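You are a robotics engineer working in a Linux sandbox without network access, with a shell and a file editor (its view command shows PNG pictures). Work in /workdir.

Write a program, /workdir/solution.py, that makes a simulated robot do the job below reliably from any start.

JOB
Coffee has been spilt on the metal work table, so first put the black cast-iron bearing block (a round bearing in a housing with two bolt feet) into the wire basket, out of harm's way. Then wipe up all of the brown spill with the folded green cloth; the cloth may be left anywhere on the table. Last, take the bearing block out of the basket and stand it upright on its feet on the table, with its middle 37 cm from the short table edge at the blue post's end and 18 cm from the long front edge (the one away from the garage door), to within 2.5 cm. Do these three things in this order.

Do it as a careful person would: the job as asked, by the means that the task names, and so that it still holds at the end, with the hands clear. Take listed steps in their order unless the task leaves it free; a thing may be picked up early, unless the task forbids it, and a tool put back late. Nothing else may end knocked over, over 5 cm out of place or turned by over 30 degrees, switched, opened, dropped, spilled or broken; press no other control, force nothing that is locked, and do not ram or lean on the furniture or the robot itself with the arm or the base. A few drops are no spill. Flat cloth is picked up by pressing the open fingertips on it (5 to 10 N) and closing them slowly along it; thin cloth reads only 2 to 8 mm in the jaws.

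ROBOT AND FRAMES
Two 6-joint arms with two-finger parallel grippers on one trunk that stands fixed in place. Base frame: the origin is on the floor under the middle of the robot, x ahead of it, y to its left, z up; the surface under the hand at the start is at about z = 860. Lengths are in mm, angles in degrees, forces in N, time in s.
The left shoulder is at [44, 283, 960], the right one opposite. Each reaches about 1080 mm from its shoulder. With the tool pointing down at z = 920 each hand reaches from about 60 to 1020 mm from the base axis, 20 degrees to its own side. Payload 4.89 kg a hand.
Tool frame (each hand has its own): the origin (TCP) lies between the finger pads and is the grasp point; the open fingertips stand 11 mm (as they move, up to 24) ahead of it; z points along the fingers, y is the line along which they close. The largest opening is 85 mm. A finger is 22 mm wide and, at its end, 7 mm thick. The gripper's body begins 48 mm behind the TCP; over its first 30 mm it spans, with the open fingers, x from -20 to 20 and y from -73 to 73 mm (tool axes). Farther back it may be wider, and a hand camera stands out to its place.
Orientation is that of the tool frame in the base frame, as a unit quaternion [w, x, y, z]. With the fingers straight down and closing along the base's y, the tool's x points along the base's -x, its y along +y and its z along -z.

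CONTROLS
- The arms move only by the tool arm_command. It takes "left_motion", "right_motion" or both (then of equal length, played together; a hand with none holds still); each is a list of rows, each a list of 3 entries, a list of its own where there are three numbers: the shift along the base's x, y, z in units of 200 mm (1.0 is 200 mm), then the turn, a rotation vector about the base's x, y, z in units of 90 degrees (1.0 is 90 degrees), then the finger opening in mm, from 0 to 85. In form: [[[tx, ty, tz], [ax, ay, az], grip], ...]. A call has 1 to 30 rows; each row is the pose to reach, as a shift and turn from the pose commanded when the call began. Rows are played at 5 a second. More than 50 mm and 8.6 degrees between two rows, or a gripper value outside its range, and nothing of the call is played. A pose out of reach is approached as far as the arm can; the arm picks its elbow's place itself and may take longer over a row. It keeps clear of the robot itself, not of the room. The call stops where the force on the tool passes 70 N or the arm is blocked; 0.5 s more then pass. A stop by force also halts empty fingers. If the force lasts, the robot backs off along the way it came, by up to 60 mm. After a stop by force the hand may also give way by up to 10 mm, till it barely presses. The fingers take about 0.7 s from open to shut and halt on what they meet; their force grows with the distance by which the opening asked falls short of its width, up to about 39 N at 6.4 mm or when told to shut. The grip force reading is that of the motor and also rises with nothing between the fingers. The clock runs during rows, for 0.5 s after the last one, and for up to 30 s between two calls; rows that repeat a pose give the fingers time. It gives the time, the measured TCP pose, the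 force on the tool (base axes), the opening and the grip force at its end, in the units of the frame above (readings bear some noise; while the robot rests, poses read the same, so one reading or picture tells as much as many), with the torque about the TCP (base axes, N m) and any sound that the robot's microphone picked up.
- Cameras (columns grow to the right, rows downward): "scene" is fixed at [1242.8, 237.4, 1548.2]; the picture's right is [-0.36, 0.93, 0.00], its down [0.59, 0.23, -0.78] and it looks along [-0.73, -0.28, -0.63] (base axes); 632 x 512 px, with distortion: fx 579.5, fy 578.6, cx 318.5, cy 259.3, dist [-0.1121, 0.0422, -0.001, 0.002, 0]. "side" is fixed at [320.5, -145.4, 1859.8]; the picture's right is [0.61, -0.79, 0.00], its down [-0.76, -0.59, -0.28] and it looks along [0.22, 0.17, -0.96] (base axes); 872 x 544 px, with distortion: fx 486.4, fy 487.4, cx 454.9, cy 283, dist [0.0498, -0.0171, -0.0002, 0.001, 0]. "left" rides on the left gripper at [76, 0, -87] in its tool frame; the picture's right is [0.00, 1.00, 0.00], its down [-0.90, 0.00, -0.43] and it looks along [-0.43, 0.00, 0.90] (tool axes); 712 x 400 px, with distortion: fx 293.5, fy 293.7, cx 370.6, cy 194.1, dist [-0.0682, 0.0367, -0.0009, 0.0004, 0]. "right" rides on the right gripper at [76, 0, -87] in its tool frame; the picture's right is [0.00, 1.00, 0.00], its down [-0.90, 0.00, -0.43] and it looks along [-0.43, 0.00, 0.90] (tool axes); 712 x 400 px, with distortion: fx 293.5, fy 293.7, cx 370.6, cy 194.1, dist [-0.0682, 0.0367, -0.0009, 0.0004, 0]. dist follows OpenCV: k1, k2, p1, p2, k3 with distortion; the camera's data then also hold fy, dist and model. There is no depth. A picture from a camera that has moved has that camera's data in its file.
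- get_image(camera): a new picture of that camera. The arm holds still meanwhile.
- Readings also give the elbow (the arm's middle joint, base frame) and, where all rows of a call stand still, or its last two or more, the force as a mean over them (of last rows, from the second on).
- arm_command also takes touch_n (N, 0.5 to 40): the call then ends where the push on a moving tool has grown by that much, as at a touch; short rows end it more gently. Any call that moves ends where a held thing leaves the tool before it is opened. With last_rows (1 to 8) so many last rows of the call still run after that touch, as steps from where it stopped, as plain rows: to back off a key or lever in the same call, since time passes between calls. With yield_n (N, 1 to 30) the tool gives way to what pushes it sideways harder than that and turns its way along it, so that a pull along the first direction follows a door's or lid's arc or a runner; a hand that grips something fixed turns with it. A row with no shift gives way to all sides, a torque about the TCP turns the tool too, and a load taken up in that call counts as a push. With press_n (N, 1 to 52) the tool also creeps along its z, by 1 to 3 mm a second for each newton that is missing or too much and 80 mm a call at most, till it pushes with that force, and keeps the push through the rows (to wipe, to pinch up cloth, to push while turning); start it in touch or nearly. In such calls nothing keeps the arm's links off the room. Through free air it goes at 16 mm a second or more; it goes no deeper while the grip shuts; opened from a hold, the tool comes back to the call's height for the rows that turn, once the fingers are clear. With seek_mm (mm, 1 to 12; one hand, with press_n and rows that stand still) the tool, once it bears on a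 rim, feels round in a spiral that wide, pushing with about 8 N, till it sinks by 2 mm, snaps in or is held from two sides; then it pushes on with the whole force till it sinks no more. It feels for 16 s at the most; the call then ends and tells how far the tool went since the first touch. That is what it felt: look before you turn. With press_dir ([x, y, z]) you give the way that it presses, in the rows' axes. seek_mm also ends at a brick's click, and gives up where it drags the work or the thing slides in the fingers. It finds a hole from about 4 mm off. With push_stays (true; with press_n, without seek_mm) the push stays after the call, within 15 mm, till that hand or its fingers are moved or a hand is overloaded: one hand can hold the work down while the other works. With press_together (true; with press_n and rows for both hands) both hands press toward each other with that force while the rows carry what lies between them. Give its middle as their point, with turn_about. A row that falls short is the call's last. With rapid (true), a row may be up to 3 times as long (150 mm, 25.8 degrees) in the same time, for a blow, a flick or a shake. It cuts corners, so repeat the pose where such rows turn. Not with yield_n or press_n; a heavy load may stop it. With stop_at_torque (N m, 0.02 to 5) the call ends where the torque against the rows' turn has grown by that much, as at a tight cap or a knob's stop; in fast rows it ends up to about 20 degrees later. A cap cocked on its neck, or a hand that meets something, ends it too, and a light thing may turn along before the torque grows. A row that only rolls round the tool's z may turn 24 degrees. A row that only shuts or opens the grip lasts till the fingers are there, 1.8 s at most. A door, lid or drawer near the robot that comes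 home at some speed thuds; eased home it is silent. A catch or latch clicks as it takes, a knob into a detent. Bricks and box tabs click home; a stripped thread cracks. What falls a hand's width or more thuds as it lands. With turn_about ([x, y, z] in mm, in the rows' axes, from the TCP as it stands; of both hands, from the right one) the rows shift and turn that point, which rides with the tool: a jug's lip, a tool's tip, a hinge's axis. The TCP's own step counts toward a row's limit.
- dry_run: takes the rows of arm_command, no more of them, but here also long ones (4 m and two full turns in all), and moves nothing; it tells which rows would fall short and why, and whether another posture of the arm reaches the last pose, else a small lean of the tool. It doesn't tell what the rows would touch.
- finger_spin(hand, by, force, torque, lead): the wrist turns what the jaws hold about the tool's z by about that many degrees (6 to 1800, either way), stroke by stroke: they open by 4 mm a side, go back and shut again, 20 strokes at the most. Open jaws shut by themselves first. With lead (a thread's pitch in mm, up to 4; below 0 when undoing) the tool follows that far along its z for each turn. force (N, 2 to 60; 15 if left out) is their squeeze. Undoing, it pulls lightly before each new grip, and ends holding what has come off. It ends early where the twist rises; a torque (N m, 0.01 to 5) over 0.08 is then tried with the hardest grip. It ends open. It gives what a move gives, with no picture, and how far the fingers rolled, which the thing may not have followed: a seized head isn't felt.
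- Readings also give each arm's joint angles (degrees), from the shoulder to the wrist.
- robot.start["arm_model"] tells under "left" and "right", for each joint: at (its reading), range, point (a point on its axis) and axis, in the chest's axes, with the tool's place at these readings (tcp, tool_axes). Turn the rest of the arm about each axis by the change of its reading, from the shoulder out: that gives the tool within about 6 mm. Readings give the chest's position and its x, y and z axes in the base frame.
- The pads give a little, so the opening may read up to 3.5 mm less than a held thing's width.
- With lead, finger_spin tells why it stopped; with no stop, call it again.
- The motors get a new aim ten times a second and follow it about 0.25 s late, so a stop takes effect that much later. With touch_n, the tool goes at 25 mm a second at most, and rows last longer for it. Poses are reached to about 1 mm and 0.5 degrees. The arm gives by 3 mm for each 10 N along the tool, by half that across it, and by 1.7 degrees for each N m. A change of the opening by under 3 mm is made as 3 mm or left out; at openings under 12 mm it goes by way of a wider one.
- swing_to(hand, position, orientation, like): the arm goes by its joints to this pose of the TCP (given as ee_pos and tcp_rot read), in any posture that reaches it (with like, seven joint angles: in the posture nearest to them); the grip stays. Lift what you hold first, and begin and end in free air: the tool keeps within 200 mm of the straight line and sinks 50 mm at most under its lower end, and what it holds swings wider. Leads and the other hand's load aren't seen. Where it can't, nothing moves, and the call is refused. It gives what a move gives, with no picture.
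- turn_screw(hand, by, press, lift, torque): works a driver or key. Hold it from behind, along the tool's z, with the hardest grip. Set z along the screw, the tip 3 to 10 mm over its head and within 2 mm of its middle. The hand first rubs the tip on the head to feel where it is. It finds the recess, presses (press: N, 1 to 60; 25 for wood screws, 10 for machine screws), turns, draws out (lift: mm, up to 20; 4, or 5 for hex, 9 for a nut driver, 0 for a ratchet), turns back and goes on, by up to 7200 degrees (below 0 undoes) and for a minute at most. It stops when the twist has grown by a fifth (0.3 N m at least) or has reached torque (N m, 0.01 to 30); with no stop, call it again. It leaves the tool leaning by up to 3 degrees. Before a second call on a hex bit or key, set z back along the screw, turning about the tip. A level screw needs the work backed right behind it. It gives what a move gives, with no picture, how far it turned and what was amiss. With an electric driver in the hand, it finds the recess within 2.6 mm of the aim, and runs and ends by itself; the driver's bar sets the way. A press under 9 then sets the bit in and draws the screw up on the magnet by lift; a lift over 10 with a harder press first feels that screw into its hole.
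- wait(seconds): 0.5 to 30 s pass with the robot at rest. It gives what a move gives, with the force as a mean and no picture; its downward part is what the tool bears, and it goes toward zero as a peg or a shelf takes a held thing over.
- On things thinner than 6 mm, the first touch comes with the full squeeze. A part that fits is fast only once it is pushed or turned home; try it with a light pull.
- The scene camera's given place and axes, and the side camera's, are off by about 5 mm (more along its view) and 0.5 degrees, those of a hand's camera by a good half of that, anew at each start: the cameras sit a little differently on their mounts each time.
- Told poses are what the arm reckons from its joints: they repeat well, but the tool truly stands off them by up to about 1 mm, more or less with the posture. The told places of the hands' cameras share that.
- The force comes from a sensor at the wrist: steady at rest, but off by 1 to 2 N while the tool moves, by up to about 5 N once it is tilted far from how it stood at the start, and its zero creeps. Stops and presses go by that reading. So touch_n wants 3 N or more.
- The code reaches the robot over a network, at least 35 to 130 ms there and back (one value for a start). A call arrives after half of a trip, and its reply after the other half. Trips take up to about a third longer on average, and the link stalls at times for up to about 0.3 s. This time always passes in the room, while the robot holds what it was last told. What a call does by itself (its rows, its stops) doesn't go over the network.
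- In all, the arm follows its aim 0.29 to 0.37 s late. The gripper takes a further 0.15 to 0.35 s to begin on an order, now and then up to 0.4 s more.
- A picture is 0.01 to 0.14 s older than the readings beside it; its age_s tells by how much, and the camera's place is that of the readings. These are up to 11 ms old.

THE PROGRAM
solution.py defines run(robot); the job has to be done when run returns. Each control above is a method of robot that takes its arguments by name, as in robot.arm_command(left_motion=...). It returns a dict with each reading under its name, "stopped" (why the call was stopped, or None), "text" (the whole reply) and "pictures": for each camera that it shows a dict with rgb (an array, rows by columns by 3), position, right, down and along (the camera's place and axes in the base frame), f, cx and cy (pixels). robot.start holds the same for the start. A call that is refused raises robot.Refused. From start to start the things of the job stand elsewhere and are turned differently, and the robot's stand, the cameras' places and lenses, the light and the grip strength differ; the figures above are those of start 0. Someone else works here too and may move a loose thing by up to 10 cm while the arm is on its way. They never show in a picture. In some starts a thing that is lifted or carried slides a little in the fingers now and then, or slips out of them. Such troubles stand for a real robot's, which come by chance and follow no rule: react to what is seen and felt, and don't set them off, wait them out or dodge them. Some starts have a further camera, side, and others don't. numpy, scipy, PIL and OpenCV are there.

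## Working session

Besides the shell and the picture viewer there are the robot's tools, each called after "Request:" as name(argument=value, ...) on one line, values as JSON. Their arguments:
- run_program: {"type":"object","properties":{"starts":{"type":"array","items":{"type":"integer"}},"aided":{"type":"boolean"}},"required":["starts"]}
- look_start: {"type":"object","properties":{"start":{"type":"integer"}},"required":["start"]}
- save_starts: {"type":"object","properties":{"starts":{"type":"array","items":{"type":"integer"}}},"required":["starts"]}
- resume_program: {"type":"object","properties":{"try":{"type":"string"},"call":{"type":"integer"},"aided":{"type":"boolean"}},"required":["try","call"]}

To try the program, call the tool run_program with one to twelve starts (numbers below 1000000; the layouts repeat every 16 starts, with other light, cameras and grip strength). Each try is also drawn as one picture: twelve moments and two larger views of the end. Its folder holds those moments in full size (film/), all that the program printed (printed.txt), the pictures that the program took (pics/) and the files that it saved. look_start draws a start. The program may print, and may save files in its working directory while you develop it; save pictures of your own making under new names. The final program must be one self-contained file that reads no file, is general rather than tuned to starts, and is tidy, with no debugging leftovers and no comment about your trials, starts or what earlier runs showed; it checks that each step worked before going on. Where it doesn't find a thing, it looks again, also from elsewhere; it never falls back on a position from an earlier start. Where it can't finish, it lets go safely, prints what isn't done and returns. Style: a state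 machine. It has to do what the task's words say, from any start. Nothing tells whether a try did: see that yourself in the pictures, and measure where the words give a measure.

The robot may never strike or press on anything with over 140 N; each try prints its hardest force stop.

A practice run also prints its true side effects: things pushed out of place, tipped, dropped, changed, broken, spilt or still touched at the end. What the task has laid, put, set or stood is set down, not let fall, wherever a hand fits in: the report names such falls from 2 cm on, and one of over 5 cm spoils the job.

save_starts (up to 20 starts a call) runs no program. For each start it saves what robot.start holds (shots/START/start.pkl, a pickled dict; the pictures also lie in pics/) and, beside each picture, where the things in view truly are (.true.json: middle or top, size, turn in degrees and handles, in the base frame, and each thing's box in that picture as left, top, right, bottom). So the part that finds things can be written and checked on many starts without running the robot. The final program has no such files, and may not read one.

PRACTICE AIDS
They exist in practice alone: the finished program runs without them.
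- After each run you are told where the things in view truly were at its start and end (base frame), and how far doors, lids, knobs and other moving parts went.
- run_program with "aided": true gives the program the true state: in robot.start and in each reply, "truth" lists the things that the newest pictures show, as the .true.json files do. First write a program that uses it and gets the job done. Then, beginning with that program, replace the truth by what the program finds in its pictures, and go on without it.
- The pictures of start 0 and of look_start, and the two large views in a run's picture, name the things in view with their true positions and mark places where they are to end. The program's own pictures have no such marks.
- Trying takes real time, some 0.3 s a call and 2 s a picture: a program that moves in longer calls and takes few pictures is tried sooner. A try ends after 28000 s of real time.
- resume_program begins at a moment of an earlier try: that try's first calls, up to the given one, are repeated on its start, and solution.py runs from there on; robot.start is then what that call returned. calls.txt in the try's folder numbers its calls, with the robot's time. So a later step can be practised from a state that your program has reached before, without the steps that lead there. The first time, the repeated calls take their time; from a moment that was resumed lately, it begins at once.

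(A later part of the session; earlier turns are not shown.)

```bash
cd /workdir && cat src/a_base.py && cat src/d_plan.py
```

```text
"""Stow the bearing block in the basket, wipe up the coffee, then stand the block on its spot.

The job runs as a state machine (class Job). Things are found by fitting models of their shapes
to the camera pictures, and the block's way is planned around the basket's walls and bail.
Lengths are in mm, angles in degrees, poses are 4 x 4 matrices in the base frame.
"""
import copy

import cv2
import numpy as np
from scipy import ndimage
from scipy.sparse import coo_matrix
from scipy.sparse.csgraph import dijkstra
from scipy.spatial.transform import Rotation

HANDS = ("right", "left")
UP = np.array([0.0, 0.0, 1.0])
TABLE_Z = 860.0


# ---------------------------------------------------------------- poses

def turn(vector):
    """Rotation matrix (or matrices) of a rotation vector in degrees."""
    return Rotation.from_rotvec(np.array(vector, float), degrees=True).as_matrix()


def turn_between(a, b):
    """Rotation vector, in the base's axes, that takes pose a's orientation to pose b's."""
    change = b[..., :3, :3] @ np.swapaxes(a[..., :3, :3], -1, -2)
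    return Rotation.from_matrix(change).as_rotvec(degrees=True)


def pose(position=(0, 0, 0), rotation=np.eye(3)):
    position, rotation = np.asarray(position, float), np.asarray(rotation, float)
    out = np.zeros(np.broadcast_shapes(position.shape[:-1], rotation.shape[:-2]) + (4, 4))
    out[..., :3, :3], out[..., :3, 3], out[..., 3, 3] = rotation, position, 1.0
    return out


def apply(frame, points):
    return np.asarray(points, float) @ np.swapaxes(frame[..., :3, :3], -1, -2) + frame[..., None, :3, 3]


def to_local(frame, points):
    return (np.asarray(points, float) - frame[:3, 3]) @ frame[:3, :3]


def shifted(frame, offset):
    return pose(frame[..., :3, 3] + offset, frame[..., :3, :3])


def backed(tool, distance):
    """The tool drawn back along its fingers."""
    return shifted(tool, -distance * tool[..., :3, 2])


def distance(a, b):
    return float(np.linalg.norm(a[:3, 3] - b[:3, 3]))


def angle(a, b):
    return float(np.linalg.norm(turn_between(a, b)))


def heading(vector):
    return float(np.degrees(np.arctan2(vector[1], vector[0])))


def between(a, b, step, turn_step):
    """Poses on the straight way from a (left out) to b."""
    count = int(max(1, np.ceil(distance(a, b) / step), np.ceil(angle(a, b) / turn_step)))
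    share = np.arange(1, count + 1)[:, None] / count
    return pose(a[:3, 3] + share * (b[:3, 3] - a[:3, 3]), turn(share * turn_between(a, b)) @ a[:3, :3])


def along_way(poses, step=8.0, turn_step=4.0):
    """Closely spaced poses through the given ones."""
    legs = [between(a, b, step, turn_step) for a, b in zip(poses[:-1], poses[1:])]
    return np.concatenate([np.array(poses[:1])] + legs)


def tool_turn(yaw, lean):
    """Fingers down, then leant so that they point toward the heading yaw, the camera trailing."""
    return turn(yaw * UP) @ turn([0, -lean, 0]) @ np.diag([-1.0, 1.0, -1.0])


# ---------------------------------------------------------------- the robot's body

def tip_reach(opening):
    """How far the fingertips stand ahead of the TCP."""
    return float(np.sqrt(57.5 ** 2 - (opening / 2 - 5.5) ** 2) - 33.0)


def finger_balls(opening):
    """The two finger pads as balls (x, y, z, radius) in the tool frame."""
    tip = tip_reach(opening)
    return np.array([(x, side * (opening / 2 + 4), tip - back, 5.0)
                     for side in (-1, 1) for x in (-6, 6) for back in (5, 15, 26)])


def palm_balls(opening):
    """The rest of the hand as balls; the camera's own comes last."""
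    tip, half, balls = tip_reach(opening), opening / 2, []
    for side in (-1, 1):
        knuckle, crank = np.array([half + 22, tip - 50]), np.array([55 + 0.08 * opening, -64 - 0.2 * opening])
        balls += [(0, side * (half + 11), tip - 36, 11), (0, side * 22, -70, 20), (0, side * 30, -92, 20)]
        balls += [(0, side * y, z, 13) for y, z in np.linspace(knuckle, crank, 3)]
        balls += [(x, side * y, z, 10) for x in (-9, 9)
                  for y, z in np.linspace([half + 7, tip - 47], [half / 2 + 10, -54], 2)]
        balls += [(-41, side * 6, z, 15) for z in (-96, -110)]
    balls += [(0, 0, z, 39) for z in (-128, -155, -185, -215)] + [(0, 0, -255, 48), (0, 0, -69, 21), (0, 0, -95, 24)]
    return np.array(balls + [(52, 0, -116, 9), (66, 0, -111, 9), (86, 0, -100, 19)], float)


class Arm:
    """Closed-form kinematics of one arm with its elbow up, from the robot's own arm model."""

    def __init__(self, start, hand):
        model = start["arm_model"][hand]
        points, across = np.array(model["point"]), np.array(model["axis"][1])
        tcp, fingers = np.array(model["tcp"]), np.array(model["tool_axes"][2])

        def in_plane(a, b):
            return np.linalg.norm(np.cross(b - a, across))

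        self.base = points[0] + start["chest position"]
        self.upper, self.fore = in_plane(points[1], points[3]), in_plane(points[3], points[4])
        self.offset = float((points[0] - points[5]) @ across)
        self.tool = float((tcp - points[5]) @ fingers)
        self.link = float(np.linalg.norm(tcp - self.tool * fingers - points[5]))
        self.roll_limit = min(abs(limit) for limit in model["range"][6])

    def solve(self, tools):
        """For tool poses: the reach to spare (below 0 if a joint is at its end), the wrist's roll, arm balls."""
        fingers = tools[..., :3, 2]
        wrist = tools[..., :3, 3] - self.tool * fingers
        ray = wrist - self.base
        radius = np.maximum(np.hypot(ray[..., 0], ray[..., 1]), 200.0)
        swing = np.arctan2(ray[..., 1], ray[..., 0]) + np.arcsin(self.offset / radius)
        ahead = np.stack([np.cos(swing), np.sin(swing), 0 * swing], -1)
        across = np.cross(UP, ahead)
        link = np.cross(across, fingers)
        bend = np.linalg.norm(link, axis=-1)
        link = link / np.maximum(bend, 1e-6)[..., None]
        joint = wrist + self.link * link
        out, high = np.sum((joint - self.base) * ahead, -1), joint[..., 2] - self.base[2]
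        span = np.hypot(out, high)
        roll = np.degrees(np.arctan2(np.sum(tools[..., :3, 1] * link, -1), np.sum(tools[..., :3, 0] * link, -1)))
        spare = np.minimum.reduce([self.upper + self.fore - span, span - 230, out - 120,
                                   4 * (self.roll_limit - 8 - np.abs(roll)), 200 * (bend - 0.4)])
        cosine = (span ** 2 + self.upper ** 2 - self.fore ** 2) / (2 * span * self.upper)
        lift = (np.arctan2(high, out) + np.arccos(np.clip(cosine, -1, 1)))[..., None]
        elbow = self.base + self.upper * (np.cos(lift) * ahead + np.sin(lift) * UP)
        end = joint + self.offset * across
        centres = [joint, (joint + end) / 2] + [end + share * (elbow - end) for share in np.linspace(0, 1, 6)]
        return spare, roll, np.stack(centres, -2)


ARM_RADIUS = 50.0
CAMERA_AT = np.array([76.0, 0.0, -87.0])
CAMERA_TILT = 25.5


def camera_pose(place, yaw, pitch):
    """The tool pose that puts its camera at a place, looking pitch degrees ahead of straight down."""
    rotation = tool_turn(yaw, pitch - CAMERA_TILT)
    return pose(np.asarray(place, float) - rotation @ CAMERA_AT, rotation)


def aimed_pose(target, far, yaw, pitch):
    """The tool pose whose camera looks at a target from that far."""
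    sight = turn(yaw * UP) @ turn([0, -pitch, 0]) @ -UP
    return camera_pose(target - far * sight, yaw, pitch)


# ---------------------------------------------------------------- the room

# In the table's frame: where the block is to stand, and where the cloth is left.
SPOT, CLOTH_REST = (180, -370, 0), (170, -115, 0)
# Zones to keep out of at the back of the table, in its frame: least x, least y, greatest y, height.
LID = (276, -855, -433, 26)
CROWD = [LID, (485, -855, -433, 55), (290, -1500, -855, 70), (366, -258, -166, 25), (365, -140, 0, 66),
         (472, -433, 0, 28), (540, -1500, 0, 220)]
BLOCK_ENDS = box([-55, 0, 55], [0], [-25])
BLOCK_BALLS = np.array([(x, y, -23, 10) for x in (-53, 53) for y in (-7, 7)]
                       + [(x, 0, -20, 13) for x in (-36, -12, 12, 36)]
                       + [(x, 0, z, 13) for x in (-17, 17) for z in (-3, 15)] + [(0, 0, 18, 13), (0, 8, 0, 13)], float)


def rectangle_gap(x, y, half):
    """Signed distance from a rectangle's border, below 0 inside."""
    dx, dy = np.abs(x) - half[0], np.abs(y) - half[1]
    return np.minimum(np.maximum(dx, dy), 0) + np.sqrt(np.maximum(dx, 0) ** 2 + np.maximum(dy, 0) ** 2)


def coordinates(frame, points):
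    return np.moveaxis(to_local(frame, points).astype(np.float32), -1, 0)


def length(*parts):
    return np.sqrt(sum(part ** 2 for part in parts))


def zone_gap(zone, x, y, z=0.0):
    front, right, left, height = zone
    return length(np.maximum(front - x, 0), np.maximum(np.maximum(right - y, y - left), 0), np.maximum(z - height, 0))


class Room:
    """What has been found so far, and how much room it leaves."""

    def __init__(self, table, basket, cloth, spill):
        self.table, self.basket, self.cloth, self.spill = table, basket, cloth, spill
        self.spot = apply(table, [SPOT])[0]

    def wall_gap(self, points):
        """Level distance from the basket's walls, below 0 inside."""
        x, y, _ = coordinates(self.basket, points)
        return rectangle_gap(x, y, BASKET_HALF)

    def ground(self, points):
        """The height of the table, the steel lid or the basket's floor under points."""
        floor = points[..., 2] - (coordinates(self.basket, points)[2] - BASKET_FLOOR) / self.basket[2, 2]
        on_lid = zone_gap(LID, *coordinates(self.table, points)[:2]) == 0
        return np.where(self.wall_gap(points) < 0, floor, TABLE_Z + LID[3] * on_lid)

    def height(self, block):
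        """How far the block's lowest point is above what is under it."""
        return float(apply(block, BLOCK_CORNERS)[:, 2].min() - self.ground(block[:3, 3]))

    def edge_gap(self, points):
        """Level distance from the table's front and short edges, below 0 beyond them."""
        x, y, _ = coordinates(self.table, points)
        return np.minimum(x, -y)

    def crowd_gap(self, points):
        """Level distance from the crowded back of the table."""
        x, y, _ = coordinates(self.table, points)
        return np.minimum.reduce([zone_gap(zone, x, y) for zone in CROWD])

    def cloth_gap(self, points):
        x, y, _ = coordinates(self.cloth, points)
        return rectangle_gap(x, y, CLOTH_HALF)

    def spill_gap(self, points):
        if len(self.spill) == 0:
            return np.full(points.shape[:-1], np.inf)
        centre = self.spill.mean(0)
        return length(*np.moveaxis(points - centre, -1, 0)[:2]) - np.linalg.norm(self.spill - centre, axis=1).max()

    def gap(self, points):
        """Distance from the basket's wires, the cloth and the things at the back of the table."""
        x, y, z = coordinates(self.basket, points)
        walls = length(rectangle_gap(x, y, BASKET_HALF), np.maximum(z - BASKET_RIM, 0)) - 3
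        bail = length(rectangle_gap(x, np.maximum(z, 0), (BAIL_HALF - 20, BAIL_HEIGHT - 20)) - 20, y) - 4
        grip = length(np.maximum(np.abs(x) - 50, 0), y, z - BAIL_HEIGHT) - 8
        x, y, z = coordinates(self.table, points)
        cloth = length(np.maximum(self.cloth_gap(points), 0), np.maximum(z - CLOTH_HEIGHT, 0))
        return np.minimum.reduce([walls, bail, grip, cloth] + [zone_gap(zone, x, y, z) for zone in CROWD])

    def black_parts(self):
        """The bail's grip and the lid's seal, which could be taken for the block, as balls that hide things."""
        front, right, left, height = LID
        grip = apply(self.basket, box(np.linspace(-48, 48, 13), [0], [BAIL_HEIGHT]))
        seal = np.vstack([box([front + 11], np.arange(left - 11, right, -10), [height / 2]),
                          box(np.arange(front + 11, 560, 10), [left - 11], [height / 2])])
        centres = np.vstack([grip, apply(self.table, seal)])
        return np.column_stack([centres, np.full(len(centres), 14.0)])

    def note_spill(self, brown):
        """The spill is now the brown seen on the bare table, and what the cloth hides of the former one."""
        bare = (self.cloth_gap(brown) > 8) & (self.wall_gap(brown) > 0) & (self.crowd_gap(brown) > 5)
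        self.spill = np.vstack([brown[bare], self.spill[self.cloth_gap(self.spill) <= 8]])

    def cloth_in_way(self):
        return self.cloth_gap(self.spot) < 90

    def in_basket(self, blocks):
        return self.wall_gap(apply(blocks, BLOCK_BALLS[:, :3])).max(-1) < 0

    def harbours(self, blocks):
        """Whether the block may be put down there for a while."""
        centres, ends = blocks[:, :3, 3], apply(blocks, BLOCK_ENDS)
        free = np.minimum.reduce([self.crowd_gap(ends), self.spill_gap(ends), self.cloth_gap(ends), self.wall_gap(ends)])
        return (free.min(1) > 25) & (self.edge_gap(centres) > 80) & (np.linalg.norm(centres - self.spot, axis=1) > 70)

    def block_room(self, blocks):
        return (self.gap(apply(blocks, BLOCK_BALLS[:, :3])) - BLOCK_BALLS[:, 3]).min(-1)

    def hand_room(self, arm, tools, opening):
        """The least distance of hand and arm from anything; below 0 also where the arm can't reach."""
        spare, _, links = arm.solve(tools)
        room, reached = np.full(spare.shape, -50.0), spare > 10
        balls = np.vstack([finger_balls(opening), palm_balls(opening)])
        centres = np.concatenate([apply(tools[reached], balls[:, :3]), links[reached]], -2)
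        radii = np.r_[balls[:, 3], np.full(links.shape[-2], ARM_RADIUS)]
        lowest = (centres[..., 2] - radii).min(-1) - self.ground(tools[reached][:, :3, 3])
        room[reached] = np.minimum((self.gap(centres) - radii).min(-1), 4 * lowest)
        return room


# ---------------------------------------------------------------- grasps

STANDOFF = 130.0


class Grasp:
    """A hand's hold on the block: the tool's pose in the block's frame, the width there and the opening to come with."""

    def __init__(self, hand, tool, width, opening):
        self.hand, self.tool, self.width, self.opening = hand, tool, width, opening


def grasp_pose(centre, closing, down, lean, depth):
    """The tool with its jaws along one axis, leant about it away from a downward direction."""
    closing = np.array(closing, float)
    down = down - (down @ closing) * closing
    down /= np.linalg.norm(down)
    rotation = turn(-lean * closing) @ np.column_stack([np.cross(closing, down), closing, down])
    return backed(pose(centre, rotation), depth)


def stands(block, within=45):
    return block[2, 2] > np.cos(np.radians(within))


def lies(block):
    return abs(block[2, 1]) > np.cos(np.radians(45))


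def levelled(block):
    """The rotation in which the block is carried: upright, or flat on the face that it lies on."""
    if lies(block):
        return turn(heading(block[:3, 0]) * UP) @ turn([ATTITUDES[1 if block[2, 1] > 0 else 2][0], 0, 0])
    return turn((heading(block[:3, 1]) - 90) * UP)


def grasps_of(block, leans):
    """Holds across the housing's faces or, on a lying block, from its sole to its crown."""
    down = -levelled(block)[2]
    if lies(block):
        up = np.sign(block[2, 1])
        return [Grasp(hand, grasp_pose([0, 9 * up, -1.5], [0, 0, side], down, lean, 4), 61, 82)
                for hand in HANDS for side in (-1, 1) for lean in leans]
    return [Grasp(hand, grasp_pose([0, 4.5, 0], [0, side, 0], down, lean, 8), 31, 48)
            for hand in HANDS for side in (-1, 1) for lean in leans]


def access(room, arms, grasp, blocks):
    """The room that the open hand has on its way in to the block, and out again."""
    tools = blocks @ grasp.tool
    return np.min([room.hand_room(arms[grasp.hand], backed(tools, back), grasp.opening)
                   for back in np.linspace(0, STANDOFF, 9)], 0)


def righting_grasp(hand, block):
    """A hold on both sides of a lying block's round housing, half way between its upper face and its crown."""
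    up = np.sign(block[2, 1])
    return Grasp(hand, grasp_pose([0, 10 * up, 14], [up, 0, 0], np.array([0, -up, -1.0]), 0, 0), 58, 80)


def righting_way(blocks):
    """The poses of lying blocks as they roll over the lower edge of their soles onto their feet."""
    up = np.sign(blocks[0, 2, 1])
    roll = np.degrees(np.arctan2(blocks[0, 2, 1], blocks[0, 2, 2]))
    edge = np.array([0, -16 * up, -BORE_HEIGHT])
    return [blocks @ pose(edge, turn([-share * roll, 0, 0])) @ pose(-edge) for share in np.linspace(0, 1, 7)]


def righting_room(room, arms, hand, blocks):
    """The room that a hand has for standing lying blocks up where they lie."""
    grasp, way = righting_grasp(hand, blocks[0]), righting_way(blocks)
    free = [access(room, arms, grasp, way[0]), access(room, arms, grasp, way[-1]),
            room.block_room(way[-1]), room.edge_gap(way[-1][:, :3, 3]) - 45, room.wall_gap(blocks[:, :3, 3])]
    return np.min(free + [room.hand_room(arms[hand], step @ grasp.tool, grasp.width) for step in way[1:-1]], 0)


# ---------------------------------------------------------------- planning a carry

STEP, YAW_STEP = 16.0, 15.0
LIFTS = np.array([15.0, 29.0, 51.0, 73.0, 96.0, 112.0])
TURN_COST, LEG_COST, REGRASP_COST = 1.3, 60.0, 1500.0


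def tightness(room, least, easy):
    """0 with ample room, 1 with the least that will do, infinite with less."""
    return np.where(room < least, np.inf, np.clip((easy - room) / (easy - least), 0, 1) ** 2)


def block_cost(room, blocks):
    """What each mm costs with the block there: the more, the worse a slip would end or the less room it has."""
    centres = blocks[:, :3, 3]
    ends = apply(blocks, BLOCK_ENDS)
    height = centres[:, 2] + (BLOCK_CORNERS @ blocks[0, 2, :3]).min() - room.ground(ends).max(1)
    walls, high = room.wall_gap(ends), np.clip((height - 15) / 50, 0, 1)
    inside = walls.max(1) < 0
    brink = np.clip(1 - room.edge_gap(centres) / (60 + 50 * high), 0, 2) ** 2
    cost = 1 + 4 * high + 3 * (~inside & (walls.min(1) < 10)) + 25 * brink * ~inside
    cost += 2 * (room.spill_gap(ends).min(1) < 20) + 4 * (room.cloth_gap(ends).min(1) < 10)
    cost += 4 * high * (room.crowd_gap(ends).min(1) < 20) + 6 * tightness(room.block_room(blocks), 9, 22)
    return np.where(height < 10, np.inf, cost)


def hand_cost(room, arms, grasp, blocks):
    return 6 * tightness(room.hand_room(arms[grasp.hand], blocks @ grasp.tool, grasp.width), 6, 22)


def in_chunks(function, poses):
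    return np.concatenate([np.zeros(0)] + [function(poses[k:k + 4000]) for k in range(0, len(poses), 4000)])


class CarryPlanner:
    """Searches a lattice of block poses, one layer for each grasp, for the safest way to where it should rest."""

    def __init__(self, room, arms, block, grasps, held=False):
        self.room, self.arms, self.block, self.grasps, self.held = room, arms, block, grasps, held
        frame = pose([*room.basket[:2, 3], TABLE_Z], turn(heading(room.basket[:3, 0]) * UP))
        steps = np.arange(-44, 45) * STEP
        places = level_grid(frame, steps, steps, TABLE_Z)
        x, y, _ = coordinates(room.table, places)
        wanted = np.array([to_local(room.table, point) for point in (block[:3, 3], frame[:3, 3], room.spot)])
        cells = np.argwhere((x > -30) & (x < max(wanted[:, 0].max() + 20, 340))
                            & (y > wanted[:, 1].min() - 200) & (y < min(wanted[:, 1].max() + 110, 0)))
        yaws = np.arange(0, 360, YAW_STEP)
        level = levelled(block)
        turns = frame[:3, :3] @ turn((yaws - heading(level[:3, 0]))[:, None] * UP) @ level
        cell, lift, yaw = np.indices((len(cells), len(LIFTS), len(yaws))).reshape(3, -1)
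        self.sole = -(BLOCK_CORNERS @ level[2]).min()
        poses = pose(places[tuple(cells[cell].T)] + (LIFTS[lift] + self.sole)[:, None] * UP, turns[yaw])
        cost = in_chunks(lambda part: block_cost(room, part), poses)
        free = np.isfinite(cost)
        self.poses, self.index = poses[free], np.column_stack([cells[cell], lift, yaw])[free]
        self.costs = [cost[free] + in_chunks(lambda part: hand_cost(room, arms, grasp, part), self.poses)
                      for grasp in grasps]

    def links(self):
        """Pairs of neighbouring poses and the distances between them."""
        turns = int(360 / YAW_STEP)
        numbers = np.full((*(self.index[:, :2].max(0) + 2), len(LIFTS) + 1, turns), -1)
        numbers[tuple(self.index.T)] = np.arange(len(self.index))
        moves = [(x, y, 0, spin) for x, y in ((1, 0), (0, 1), (1, 1), (1, -1)) for spin in (-1, 0, 1)]
        pairs = []
        for move in moves + [(0, 0, 0, 1), (0, 0, 1, 0)]:
            x, y, lift, yaw = (self.index + move).T
            others = numbers[x, y, lift, yaw % turns]
            a = np.flatnonzero(others >= 0)
            shift = np.linalg.norm(self.poses[a, :3, 3] - self.poses[others[a], :3, 3], axis=1)
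            pairs.append((a, others[a], np.hypot(shift, move[3] * YAW_STEP * TURN_COST)))
        return [np.concatenate(column) for column in zip(*pairs)]

    def lowered(self, poses):
        centres = poses[..., :3, 3]
        return shifted(poses, (self.room.ground(centres) + self.sole - centres[..., 2])[..., None] * UP)

    def rest_cost(self, grasp, rests):
        room = np.minimum(access(self.room, self.arms, grasp, rests), self.room.block_room(rests) - 3)
        return 600 * tightness(room, 6, 20)

    def start_links(self, grasp, cost):
        """Lattice poses that the block can be brought to first, and at what cost."""
        start = pose(self.block[:3, 3], levelled(self.block))
        ease = 0 if self.held else 600 * tightness(access(self.room, self.arms, grasp, self.block[None])[0], 2, 16)
        offsets = self.poses[:, :3, 3] - start[:3, 3]
        aside, rise = length(*offsets.T[:2]), offsets[:, 2]
        near = np.flatnonzero((aside < 2.5 * STEP) & (rise > (-12 if self.held else 5)) & np.isfinite(cost))
        turned = np.linalg.norm(turn_between(start, self.poses[near]), axis=1) if len(near) else near
        effort = ease + 20 * aside[near] + 10 * turned + 8 * np.abs(rise[near])
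        return near[turned < 32], effort[turned < 32]

    def plan(self, goal_cost):
        """The first grasp and the block's way with it, or None if there is no way.

        goal_cost tells for resting poses what it costs to end there. Other grasps may take over on the way.
        """
        room, count = self.room, len(self.poses)
        a, b, lengths = self.links()
        low = np.flatnonzero(self.poses[:, 2, 3] - self.lowered(self.poses)[:, 2, 3] < 23)
        rests = self.lowered(self.poses[low])
        wish = goal_cost(rests)
        relay = room.harbours(rests) & (self.index[low, :2].sum(1) % 2 == 0) & (len(self.grasps) > 1)
        stations = len(self.grasps) * count + np.arange(len(low))
        source = len(self.grasps) * count + len(low)
        edges, ends = [], []
        for layer, (grasp, cost) in enumerate(zip(self.grasps, self.costs)):
            first = layer * count
            rest = np.full(len(low), np.inf)
            useful = (relay | np.isfinite(wish)) & np.isfinite(cost[low])
            rest[useful] = in_chunks(lambda part: self.rest_cost(grasp, part), rests[useful])
            near, effort = self.start_links(grasp, cost)
            edges += [(first + a, first + b, lengths * (cost[a] + cost[b]) / 2),
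                      (stations[relay], first + low[relay], rest[relay] + REGRASP_COST / 2),
                      (np.full(len(near), source), first + near, effort + 1e5)]
            ends.append((first + low, rest + wish))
        tails, heads, weights = [np.concatenate(column) for column in zip(*edges)]
        keep = np.isfinite(weights)
        graph = coo_matrix((weights[keep], (tails[keep], heads[keep])), shape=(source + 1,) * 2)
        totals, before = dijkstra(graph.tocsr(), directed=False, indices=source, return_predecessors=True)
        goals, extras = [np.concatenate(column) for column in zip(*ends)]
        if len(goals) == 0 or np.isinf(totals[goals] + extras).all():
            return None
        chain = [goals[np.argmin(totals[goals] + extras)]]
        while before[chain[0]] != source:
            chain.insert(0, before[chain[0]])
        layer = chain[0] // count
        legs = next((k for k, node in enumerate(chain) if node // count != layer), len(chain))
        return self.grasps[layer], self.poses[np.array(chain[:legs]) % count]

    def straightened(self, grasp, way):
        """The cheapest choice of corners out of a way's poses."""
        totals, before = [0.0], [0]
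        for end in range(1, len(way)):
            legs = [between(way[start], way[end], 7.0, 4.0) for start in range(end)]
            poses = np.concatenate(legs)
            costs = block_cost(self.room, poses) + hand_cost(self.room, self.arms, grasp, poses)
            means = [part.mean() for part in np.split(costs, np.cumsum([len(leg) for leg in legs])[:-1])]
            means[-1] = min(means[-1], 50.0)
            options = [totals[start] + LEG_COST + means[start] * (1 + np.hypot(
                distance(way[start], way[end]), TURN_COST * angle(way[start], way[end]))) for start in range(end)]
            totals.append(min(options))
            before.append(int(np.argmin(options)))
        corners = [len(way) - 1]
        while corners[0]:
            corners.insert(0, before[corners[0]])
        return [way[k] for k in corners]


# ---------------------------------------------------------------- planning an empty hand's way

def free_way(room, arm, start, target, opening, block, trail):
    """Corners of a short way for an empty hand that keeps clear of things, or None."""
    nodes = [start, target] + list(trail)
    for end in (start, target):
        nodes += [backed(end, 70), backed(end, 150)]
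        nodes += [shifted(end, (height - end[2, 3]) * UP) for height in (1130, 1200) if height > end[2, 3]]
    for x, y in ((480, arm.base[1] / 2), (650, arm.base[1] / 4)):
        nodes.append(pose([x, y, 1190], tool_turn(heading([x, y] - arm.base[:2]), 15)))

    def clearance(tools):
        free = room.hand_room(arm, tools, opening)
        if block is None:
            return free
        return np.minimum(free, np.linalg.norm(tools[:, :3, 3] - block[:3, 3], axis=1) - 85)

    rooms = clearance(np.array(nodes))
    lengths = np.zeros((len(nodes), len(nodes)))
    for i, j in zip(*np.triu_indices(len(nodes), 1)):
        least = clearance(between(nodes[i], nodes[j], 10.0, 4.0)).min()
        if least >= min(12, rooms[i] - 2 if i < 2 else 12, rooms[j] - 2 if j < 2 else 12):
            span = np.hypot(distance(nodes[i], nodes[j]), 3 * angle(nodes[i], nodes[j]))
            lengths[i, j] = 100 + span * (1 + 2 * np.clip(1 - least / 45, 0, 2))
    totals, before = dijkstra(lengths, directed=False, indices=1, return_predecessors=True)
    if np.isinf(totals[0]):
        return None
    way = [before[0]]
    while way[-1] != 1:
        way.append(before[way[-1]])
    return [nodes[k] for k in way]
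```

```bash
cd /workdir && cat src/e_body.py && cat src/f_job.py
```

```text
# ---------------------------------------------------------------- moving and looking

class Setback(Exception):
    """A step didn't come out as it should."""


def bumped(stopped):
    """Whether a move was stopped for another reason than a thing coming away from the fingers."""
    return bool(stopped) and "left the tool" not in stopped


class Body:
    """The robot's latest readings, its moves and its cameras."""

    def __init__(self, robot):
        self.robot, self.reading = robot, robot.start
        self.arms = {hand: Arm(robot.start, hand) for hand in HANDS}
        self.openings = dict.fromkeys(HANDS, 85.0)
        self.mounts = {hand: [] for hand in HANDS}
        self.trails = {hand: [] for hand in HANDS}

    def tool(self, hand):
        w, x, y, z = self.reading[hand + "_tcp_rot"]
        return pose(self.reading[hand + "_ee_pos"], Rotation.from_quat([x, y, z, w]).as_matrix())

    def width(self, hand):
        return float(np.clip(self.reading[hand + "_gripper_width"], 0, 85))

    def lift_force(self, hand):
        return float(self.reading[hand + "_contact_force"][2])

    def play(self, hand, poses, **options):
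        """Runs through poses, one to a row, and tells why the robot stopped, if it did."""
        for first in range(0, len(poses), 30):
            now = self.tool(hand)
            rows = [[((aim[:3, 3] - now[:3, 3]) / 200).tolist(), (turn_between(now, aim) / 90).tolist(),
                     self.openings[hand]] for aim in poses[first:first + 30]]
            self.reading = self.robot.arm_command(**{hand + "_motion": rows}, **options)
            if self.reading["stopped"]:
                break
        return self.reading["stopped"]

    def move(self, hand, target, speed=200.0, **options):
        """Goes straight to a pose, easing in and out."""
        start = self.tool(hand)
        self.trails[hand] = self.trails[hand][-5:] + [start]
        rows = max(distance(start, target) / (speed / 5), angle(start, target) / min(speed / 20, 7.5))
        count = int(np.ceil(rows)) + (0 if options else 2)
        paces = np.minimum(np.minimum(np.arange(count) + 1, count - np.arange(count)), 1 if options else 3)
        share = (np.cumsum(paces) / paces.sum())[:, None]
        poses = varied(start, share * np.r_[target[:3, 3] - start[:3, 3], turn_between(start, target)])
        return self.play(hand, poses, **options)

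    def go(self, hand, target, speed=200.0):
        """A move through free air, which has to arrive."""
        for _ in range(2):
            stopped = self.move(hand, target, speed)
            if bumped(stopped):
                raise Setback(f"the {hand} hand was stopped: {stopped}")
            if distance(self.tool(hand), target) < 8:
                return
        raise Setback(f"the {hand} hand didn't arrive")

    def grip(self, hand, opening):
        if opening != self.openings[hand]:
            self.openings[hand] = float(opening)
            self.play(hand, [self.tool(hand)] * 6)

    def balls(self, camera):
        """Both arms as balls that hide things from a camera."""
        balls = []
        for hand in HANDS:
            tool, own = self.tool(hand), hand == camera
            parts = np.vstack([finger_balls(self.width(hand)), palm_balls(self.width(hand))])
            parts = parts[parts[:, 0] < 45] if own else parts
            links = self.arms[hand].solve(tool)[2]
            balls += [np.column_stack([apply(tool, parts[:, :3]), parts[:, 3] + (2 if own else 15)]),
                      np.column_stack([links, np.full(len(links), ARM_RADIUS + 15)])]
        return np.vstack(balls)

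    def look(self, camera):
        picture = self.robot.get_image(camera=camera)["pictures"][camera]
        tool, known = self.tool(camera), self.mounts[camera]
        if len(known) < 3 and self.width(camera) > 80:
            error = mount_error(picture, tool, self.width(camera))
            known += [] if error is None else [error]
        return View(picture, tool[:3, :3] @ np.median(known or [np.zeros(3)], 0)).behind(self.balls(camera))
# ---------------------------------------------------------------- the job

PARKED = {"right": camera_pose([480, -640, 1340], 75, 48), "left": camera_pose([470, 480, 1320], -80, 60)}
SURVEYS = [("right", (530, -380, 1400), 14), ("right", (540, -170, 1380), 12),
           ("left", (600, 90, 1280), 14), ("left", (560, 260, 1330), 8)]
SURVEY_SHIFTS = np.array([(0, 0, 0), (-50, -60, 10), (30, 50, -30)])
TASKS = ["put the bearing block into the basket", "wipe up the spill", "stand the bearing block on its spot"]
STOW, WIPE, STAND = range(3)
CARRY_SPEED = 110.0
SURE_BLOCK, LIKELY_BLOCK, SURE_BASKET, LIKELY_BASKET = 0.55, 0.45, 0.55, 0.5


def other(hand):
    return HANDS[1 - HANDS.index(hand)]


class Job:
    """The state machine. Each state is a method that checks its own result and returns the next state."""

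    def __init__(self, robot):
        self.robot, self.body = robot, Body(robot)
        self.task = STOW
        self.room = None
        self.block = None       # the block's pose, where it is known
        self.hints = []         # places to look for it
        self.set_down = False   # whether it was last left by a gentle touch
        self.grasp = None       # the planned hold
        self.hold = None        # the tool's real pose in the block's frame, while it is held
        self.way = []           # the block's poses still to go through
        self.unloaded = 0.0     # the force reading before the block was lifted
        self.righting = False   # whether the grasp is to stand a lying block up
        self.surveyed = False   # whether the room is still as the last survey found it
        self.surveys = 0

    def run(self):
        state, visits = self.survey, {}
        limits = {self.survey: 14, self.recover: 10, self.wipe: 12}
        while state is not None:
            visits[state] = visits.get(state, 0) + 1
            if visits[state] > limits.get(state, 40):
                state = self.give_up
            try:
                state = state()
            except (Setback, self.robot.Refused) as setback:
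                print(f"{state.__name__}: {setback}")
                state = None if state == self.give_up else self.recover

    # ------------------------------------------------------------ getting about

    def travel(self, hand, target):
        """Brings an empty hand to a pose, the other one being out of the way."""
        body = self.body
        for mover, aim in ((other(hand), PARKED[other(hand)]), (hand, target)):
            now = body.tool(mover)
            if distance(now, aim) < 5 and angle(now, aim) < 2:
                continue
            way = [aim] if self.room is None else free_way(
                self.room, body.arms[mover], now, aim, body.width(mover), self.block, body.trails[mover])
            if way is None:
                raise Setback(f"no free way for the {mover} hand")
            for corner in way:
                body.go(mover, corner)

    def look(self, hand):
        """A view for finding the block, with other black things masked out."""
        return self.body.look(hand).behind(self.room.black_parts())

    def look_at(self, spot, wish):
        """A close view of a spot from a free place with a clear sight, or None; wish(yaw, pitch) adds to its cost."""
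        options = [(hand, yaw, pitch, far) for hand in HANDS for yaw in range(-180, 180, 20)
                   for pitch in (10, 25, 40) for far in (260, 330, 400)]
        costs = []
        for hand, yaw, pitch, far in options:
            tool = aimed_pose(spot, far, yaw, pitch)
            sight = np.linspace(apply(tool, [CAMERA_AT])[0], spot, 30)
            free = self.room.hand_room(self.body.arms[hand], tool[None], 85)[0]
            hidden = 12 * max(0, 35 - self.room.gap(sight[sight[:, 2] > TABLE_Z + 110]).min())
            effort = 0.25 * distance(self.body.tool(hand), tool) + 0.5 * angle(self.body.tool(hand), tool)
            costs.append(far + hidden + effort + wish(yaw, pitch) if free > 30 else np.inf)
        if np.isinf(min(costs)):
            return None
        hand, yaw, pitch, far = options[int(np.argmin(costs))]
        self.travel(hand, aimed_pose(spot, far, yaw, pitch))
        return self.look(hand)

    def basket_moved(self, view):
        """Whether a view shows the basket clearly elsewhere than it was; if so, its new place is noted."""
        known = self.room.basket
        basket, score = refine(known, basket_judge([view]), (6, 6, 0, 0, 0, 3), 8)
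        if score < LIKELY_BASKET:
            basket, score = find_basket([view], self.room.table)
        turned = abs(np.sin(np.radians(heading(basket[:3, 0]) - heading(known[:3, 0]))))
        doubt = 0.025 * np.linalg.norm(view.place - known[:3, 3])
        if score > LIKELY_BASKET and max(distance(basket, known), BAIL_HALF * turned) > doubt:
            self.room.basket, self.surveyed = basket, False
        return not self.surveyed

    def ground(self, point):
        return float(self.room.ground(point))

    # ------------------------------------------------------------ finding things

    def survey(self):
        """Looks over the table from above, each time from somewhat other places."""
        if self.room is None:
            for hand in HANDS:
                tool = self.body.tool(hand)
                self.body.go(hand, shifted(tool, max(0, 1200 - tool[2, 3]) * UP))
        shift = SURVEY_SHIFTS[self.surveys % len(SURVEY_SHIFTS)]
        self.surveys += 1
        views = []
        for hand, place, pitch in SURVEYS:
            self.travel(hand, camera_pose(place + shift, 0, pitch))
            self.body.grip(hand, 85)
            views.append(self.body.look(hand))
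        table = find_table(views) if self.room is None else self.room.table
        if table is None:
            return self.survey
        basket, score = find_basket(views, table)
        cloths = [cloth for cloth in (find_cloth(view, table) for view in views[::-1]) if cloth is not None]
        if score < SURE_BASKET or not cloths:
            return self.survey
        room = Room(table, basket, cloths[0], np.zeros((0, 3)) if self.room is None else self.room.spill)
        room.note_spill(find_spill(views[2], table))
        if self.room is None and len(room.spill) == 0:
            return self.survey
        self.room, self.surveyed = room, True
        views = [view.behind(room.black_parts()) for view in views]
        grid = level_grid(table, np.arange(0, 560, 4.0), np.arange(-1000, 0, 4.0), TABLE_Z + 25)
        fits = [search_block([view for view in views if view.sees(dark)] or views, dark, self.ground(dark))
                for dark in dark_spots(views, grid, 8)]
        self.hints = self.hints[:1] + [fit[0][:3, 3] for fit in sorted(fits, key=lambda fit: -fit[1])[:3]]
        return self.wipe if self.task == WIPE or (self.task == STAND and room.cloth_in_way()) else self.locate

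    def locate(self):
        """Looks closely, from two sides, where the block is thought to be."""
        if not self.hints:
            return self.survey
        spot = self.hints.pop(0)
        first = self.look_at(spot, lambda yaw, pitch: 2 * abs(pitch - 25))
        if first is None:
            return self.locate
        steps = np.arange(-160, 161, 4.0)
        darks = dark_spots([first], level_grid(pose(spot), steps, steps, TABLE_Z + 25), 4)
        block, score = max((search_block([first], dark, self.ground(dark)) for dark in darks),
                           key=lambda fit: fit[1], default=(None, 0))
        if score < LIKELY_BLOCK:
            return self.locate
        axis, former = heading(block[:3, 0]), heading(first.axes[2])
        second = self.look_at(block[:3, 3], lambda yaw, pitch: 4 * (40 - pitch) + 150 * abs(
            np.sin(np.radians(yaw - axis))) + 200 * max(0, np.cos(np.radians(yaw - former)) - 0.4))
        if second is None:
            return self.locate
        block, score = search_block([first, second], block[:3, 3], self.ground(block[:3, 3]))
        if score < SURE_BLOCK:
            return self.locate
        self.block = block
        return self.choose

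    # ------------------------------------------------------------ moving the block

    def choose(self):
        """Judges where the block is, and plans its next move."""
        room, block, arms = self.room, self.block, self.body.arms
        self.hints = [block[:3, 3]]
        stowed = self.task == STOW and room.in_basket(block)
        if stowed and self.set_down:
            self.task = WIPE
            return self.wipe
        if self.task == STAND and stands(block, 8) and np.linalg.norm((block[:3, 3] - room.spot)[:2]) < 9:
            return self.finish
        rooms = {hand: righting_room(room, arms, hand, block[None])[0] for hand in HANDS} if lies(block) else {}
        self.righting = max(rooms.values(), default=0) > 4
        if self.righting:
            self.grasp = righting_grasp(max(rooms, key=rooms.get), block)
            return self.pick
        for leans in ((40,), (25, 10), (52, -15)):
            if self.plan_way(grasps_of(block, leans), self.goal_cost):
                return self.pick
        if stowed:
            self.task = WIPE
            return self.wipe
        raise Setback("found no way to move the block")

    def goal_cost(self, rests):
        """How good resting poses are for the present task; a lying block first goes where it can be stood up."""
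        room, centres = self.room, rests[:, :3, 3]
        if self.task == STOW and (not lies(self.block) or room.in_basket(self.block)):
            off_middle = np.linalg.norm((centres - room.basket[:3, 3])[:, :2], axis=1)
            return np.where(room.in_basket(rests), 3 * off_middle, np.inf)
        if not lies(self.block):
            miss = np.linalg.norm((centres - room.spot)[:, :2], axis=1)
            return np.where(miss < 0.75 * STEP, miss, np.inf)
        free, places = np.zeros(len(rests)), room.harbours(rests)
        for hand in HANDS:
            free[places] = np.maximum(free[places], in_chunks(
                lambda part: righting_room(room, self.body.arms, hand, part), rests[places]))
        return 300 * tightness(free, 8, 16)

    def plan_way(self, grasps, goal_cost):
        planner = CarryPlanner(self.room, self.body.arms, self.block, grasps, held=self.hold is not None)
        plan = planner.plan(goal_cost)
        if plan is None:
            return False
        self.grasp, way = plan
        if self.task == STAND and np.linalg.norm((way[-1, :3, 3] - self.room.spot)[:2]) < STEP:
            way[-1, :2, 3] = self.room.spot[:2]
        self.way = planner.straightened(self.grasp, way)
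        return True

    def pick(self):
        """Comes up to the block, looking on the way whether it is still there, and grips it."""
        body, grasp, hand, planned = self.body, self.grasp, self.grasp.hand, self.block
        standoff = backed(planned @ grasp.tool, STANDOFF)
        self.travel(hand, standoff)
        body.grip(hand, grasp.opening)
        self.unloaded = body.lift_force(hand)
        if self.room.wall_gap(planned[:3, 3]) < 120 and self.basket_moved(body.look(other(hand))):
            return self.survey
        for back, speed, guard in ((55, 80, {}), (0, 25, {"touch_n": 6})):
            block, score = settle_block([self.look(hand)], self.block, self.ground(self.block[:3, 3]))
            if score < LIKELY_BLOCK:
                body.go(hand, standoff, 100)
                return self.locate
            self.block, aim = block, backed(block @ grasp.tool, back)
            if distance(block, planned) > 12 or angle(block, planned) > 14:
                body.go(hand, standoff, 100)
                return self.choose if score > 0.7 else self.locate
            body.move(hand, aim, speed, **guard)
            if distance(body.tool(hand), aim) > 6:
                body.go(hand, standoff, 100)
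                return self.locate
        body.grip(hand, 0)
        self.hold, self.set_down = np.linalg.inv(self.block) @ body.tool(hand), False
        if abs(body.width(hand) - grasp.width) > 5:
            return self.let_go
        return self.stand_up if self.righting else self.carry

    def carry(self):
        """Takes the block along its way leg by leg, watching the basket and how the block sits in the fingers."""
        body, hand = self.body, self.grasp.hand
        while self.way:
            before, start = self.block, body.tool(hand)
            stopped = body.move(hand, self.way.pop(0) @ self.grasp.tool, CARRY_SPEED)
            self.block = body.tool(hand) @ np.linalg.inv(self.hold)
            self.hints = [(before[:3, 3] + 2 * self.block[:3, 3]) / 3]
            loose = abs(body.width(hand) - self.grasp.width) > 5
            borne = self.unloaded - body.lift_force(hand) > 2.5
            if body.width(hand) < 15 or (not borne and (loose or self.room.height(self.block) < 22)):
                return self.let_go
            if stopped or not borne:
                body.move(hand, start, CARRY_SPEED)
                self.block, self.surveyed = body.tool(hand) @ np.linalg.inv(self.hold), False
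            block, score = held_block(self.look(hand), body.tool(hand), self.block)
            if score > LIKELY_BLOCK:
                self.block, self.hold = block, np.linalg.inv(block) @ body.tool(hand)
            slid = distance(self.hold, self.grasp.tool) > 8 or angle(self.hold, self.grasp.tool) > 9
            entering = self.task == STOW and self.way and not self.room.in_basket(self.block)
            if entering and self.surveyed and self.basket_moved(body.look(other(hand))):
                return self.replan
            if stopped or not borne or ((slid or loose) and (self.way or not self.can_put_down())):
                return self.replan
        return self.put_down

    def touchdown(self):
        """The tool's pose when the block, held as it is now, rests level on what is under it."""
        centre = self.block[:3, 3]
        return resting(centre, levelled(self.block), self.ground(centre)) @ self.hold

    def can_put_down(self):
        return self.room.hand_room(self.body.arms[self.grasp.hand], self.touchdown()[None], self.grasp.opening)[0] > 0

    def replan(self):
        """Plans anew with the hold as it is now: to the goal if that is near, else to a place to grip again."""
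        room = self.room

        def cost(rests):
            pause = np.where(room.harbours(rests) | (room.in_basket(rests) & room.in_basket(self.block)), 400, np.inf)
            return np.minimum(pause, self.goal_cost(rests)) if self.surveyed else pause

        self.grasp = Grasp(self.grasp.hand, self.hold, self.body.width(self.grasp.hand), self.grasp.opening)
        self.plan_way([self.grasp], cost)
        return self.carry

    def put_down(self):
        """Lowers the block till the table or the basket's floor takes its weight."""
        body, hand = self.body, self.grasp.hand
        rest = self.touchdown()
        body.move(hand, shifted(rest, 7 * UP), 60)
        self.set_down = bool(body.move(hand, shifted(rest, -22 * UP), 10, touch_n=4))
        self.set_down = self.set_down and body.width(hand) > 15
        self.block = body.tool(hand) @ np.linalg.inv(self.hold)
        self.hints = [self.block[:3, 3]]
        return self.let_go

    def stand_up(self):
        """Rolls a lying block onto its feet."""
        body, hand = self.body, self.grasp.hand
        tools = [step[0] @ self.hold for step in righting_way(self.block[None])]
        self.set_down = not body.play(hand, along_way(tools, 8.0, 5.0)[1:])
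        self.block = body.tool(hand) @ np.linalg.inv(self.hold)
        self.hints = [self.block[:3, 3]]
        return self.let_go

    def let_go(self):
        """Opens the fingers, draws back along them and sees how the block was left."""
        body, hand = self.body, self.grasp.hand
        self.hold = None
        body.grip(hand, self.grasp.opening)
        backs = np.array([backed(body.tool(hand), back) for back in np.linspace(10, STANDOFF, 13)])
        rooms = self.room.hand_room(body.arms[hand], backs, self.grasp.opening)
        free = np.cumprod(rooms > min(2, rooms[0] - 2)).sum()
        body.go(hand, backs[free - 1], 100)
        block, score = settle_block([self.look(hand)], self.block, self.ground(self.block[:3, 3]))
        self.set_down = self.set_down and distance(block, self.block) < 20
        self.block = block if self.set_down and score > SURE_BLOCK and not self.righting else None
        if not self.surveyed or (not self.set_down and self.room.wall_gap(block[:3, 3]) < 100):
            return self.survey
        return self.locate if self.block is None else self.choose

    # ------------------------------------------------------------ wiping

    def cloth_place(self, wish):
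        """The place nearest to a wished one where the cloth lies on the table and touches nothing."""
        room = self.room
        places = wish + lattice(120, 6)
        pad = box(np.linspace(-1, 1, 7), np.linspace(-1, 1, 7), [0]) * [*CLOTH_HALF, 0] @ room.cloth[:3, :3].T
        points = places[:, None] + pad
        free = np.minimum.reduce([room.wall_gap(points) - 20, room.crowd_gap(points) - 15, room.edge_gap(points)])
        return places[np.argmax(np.minimum(free.min(1), 0))]

    def slide_cloth(self, hand, corners):
        """Runs through poses with the fingertips pressed down, for as long as they stay on the cloth."""
        body = self.body
        strokes = along_way([body.tool(hand)] + corners, 18.0)
        for _ in range(len(strokes)):
            rows = np.concatenate([[body.tool(hand)], strokes[1:8]])
            rows[:, 2, 3] = rows[0, 2, 3]
            stopped = body.play(hand, rows, press_n=9)
            strokes = strokes[np.argmin([distance(row, body.tool(hand)) for row in rows]) if stopped else 7:]
            slid_off = body.tool(hand)[2, 3] < corners[0][2, 3] - 0.7 * CLOTH_HEIGHT
            if len(strokes) < 2 or slid_off or bumped(stopped):
                return

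    def wipe(self):
        """Presses the fingertips on the cloth and slides it to the spill, round over it and out of the way."""
        body, room = self.body, self.room
        places = [apply(room.table, [CLOTH_REST])[0]]
        if len(room.spill):
            middle = (room.spill.max(0) + room.spill.min(0)) / 2
            places = [middle] + [middle + 32 * turn(yaw * UP)[0] for yaw in range(-90, 631, 30)] + [middle] + places
        over = pose(UP * (CLOTH_HEIGHT + tip_reach(85)), tool_turn(0, 0))
        spare = body.arms["left"].solve(shifted(over, np.array(places + [room.cloth[:3, 3]])))[0]
        hand = "left" if spare.min() > 20 else "right"
        self.travel(hand, shifted(over, room.cloth[:3, 3] + 150 * UP))
        body.grip(hand, 85)
        for height in (60, 12):
            cloth = find_cloth(body.look(hand), room.table)
            if cloth is None:
                return self.survey
            room.cloth = cloth
            body.go(hand, shifted(over, cloth[:3, 3] + height * UP), 120)
        if body.move(hand, shifted(over, room.cloth[:3, 3] - 10 * UP), 15, touch_n=5):
            self.slide_cloth(hand, [shifted(over, self.cloth_place(place)) for place in places])
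        body.go(hand, shifted(body.tool(hand), 150 * UP))
        return self.inspect

    def inspect(self):
        """Looks for what is left of the spill, and at the cloth and the basket."""
        room = self.room
        middle = room.spill.mean(0) if len(room.spill) else room.spot
        self.travel("left", camera_pose([middle[0] - 60, middle[1] + 30, 1260], 0, 8))
        view = self.body.look("left")
        cloth = find_cloth(view, room.table)
        if cloth is None:
            return self.survey
        room.cloth = cloth
        room.note_spill(find_spill(view, room.table))
        if len(room.spill) or room.cloth_in_way():
            return self.wipe
        self.task = STAND
        return self.survey if self.basket_moved(self.body.look("right")) else self.locate

    # ------------------------------------------------------------ ending

    def recover(self):
        """After a setback: puts down what is held and looks at everything anew."""
        return self.survey if self.hold is None else self.put_down

    def finish(self):
        self.task = len(TASKS)
        self.travel("left", PARKED["left"])
        print("Done.")

    def give_up(self):
        print("Not done: " + "; ".join(TASKS[self.task:]))
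        if self.hold is not None:
            self.put_down()
            self.let_go()
        self.travel("left", PARKED["left"])


def run(robot):
    Job(robot).run()
```

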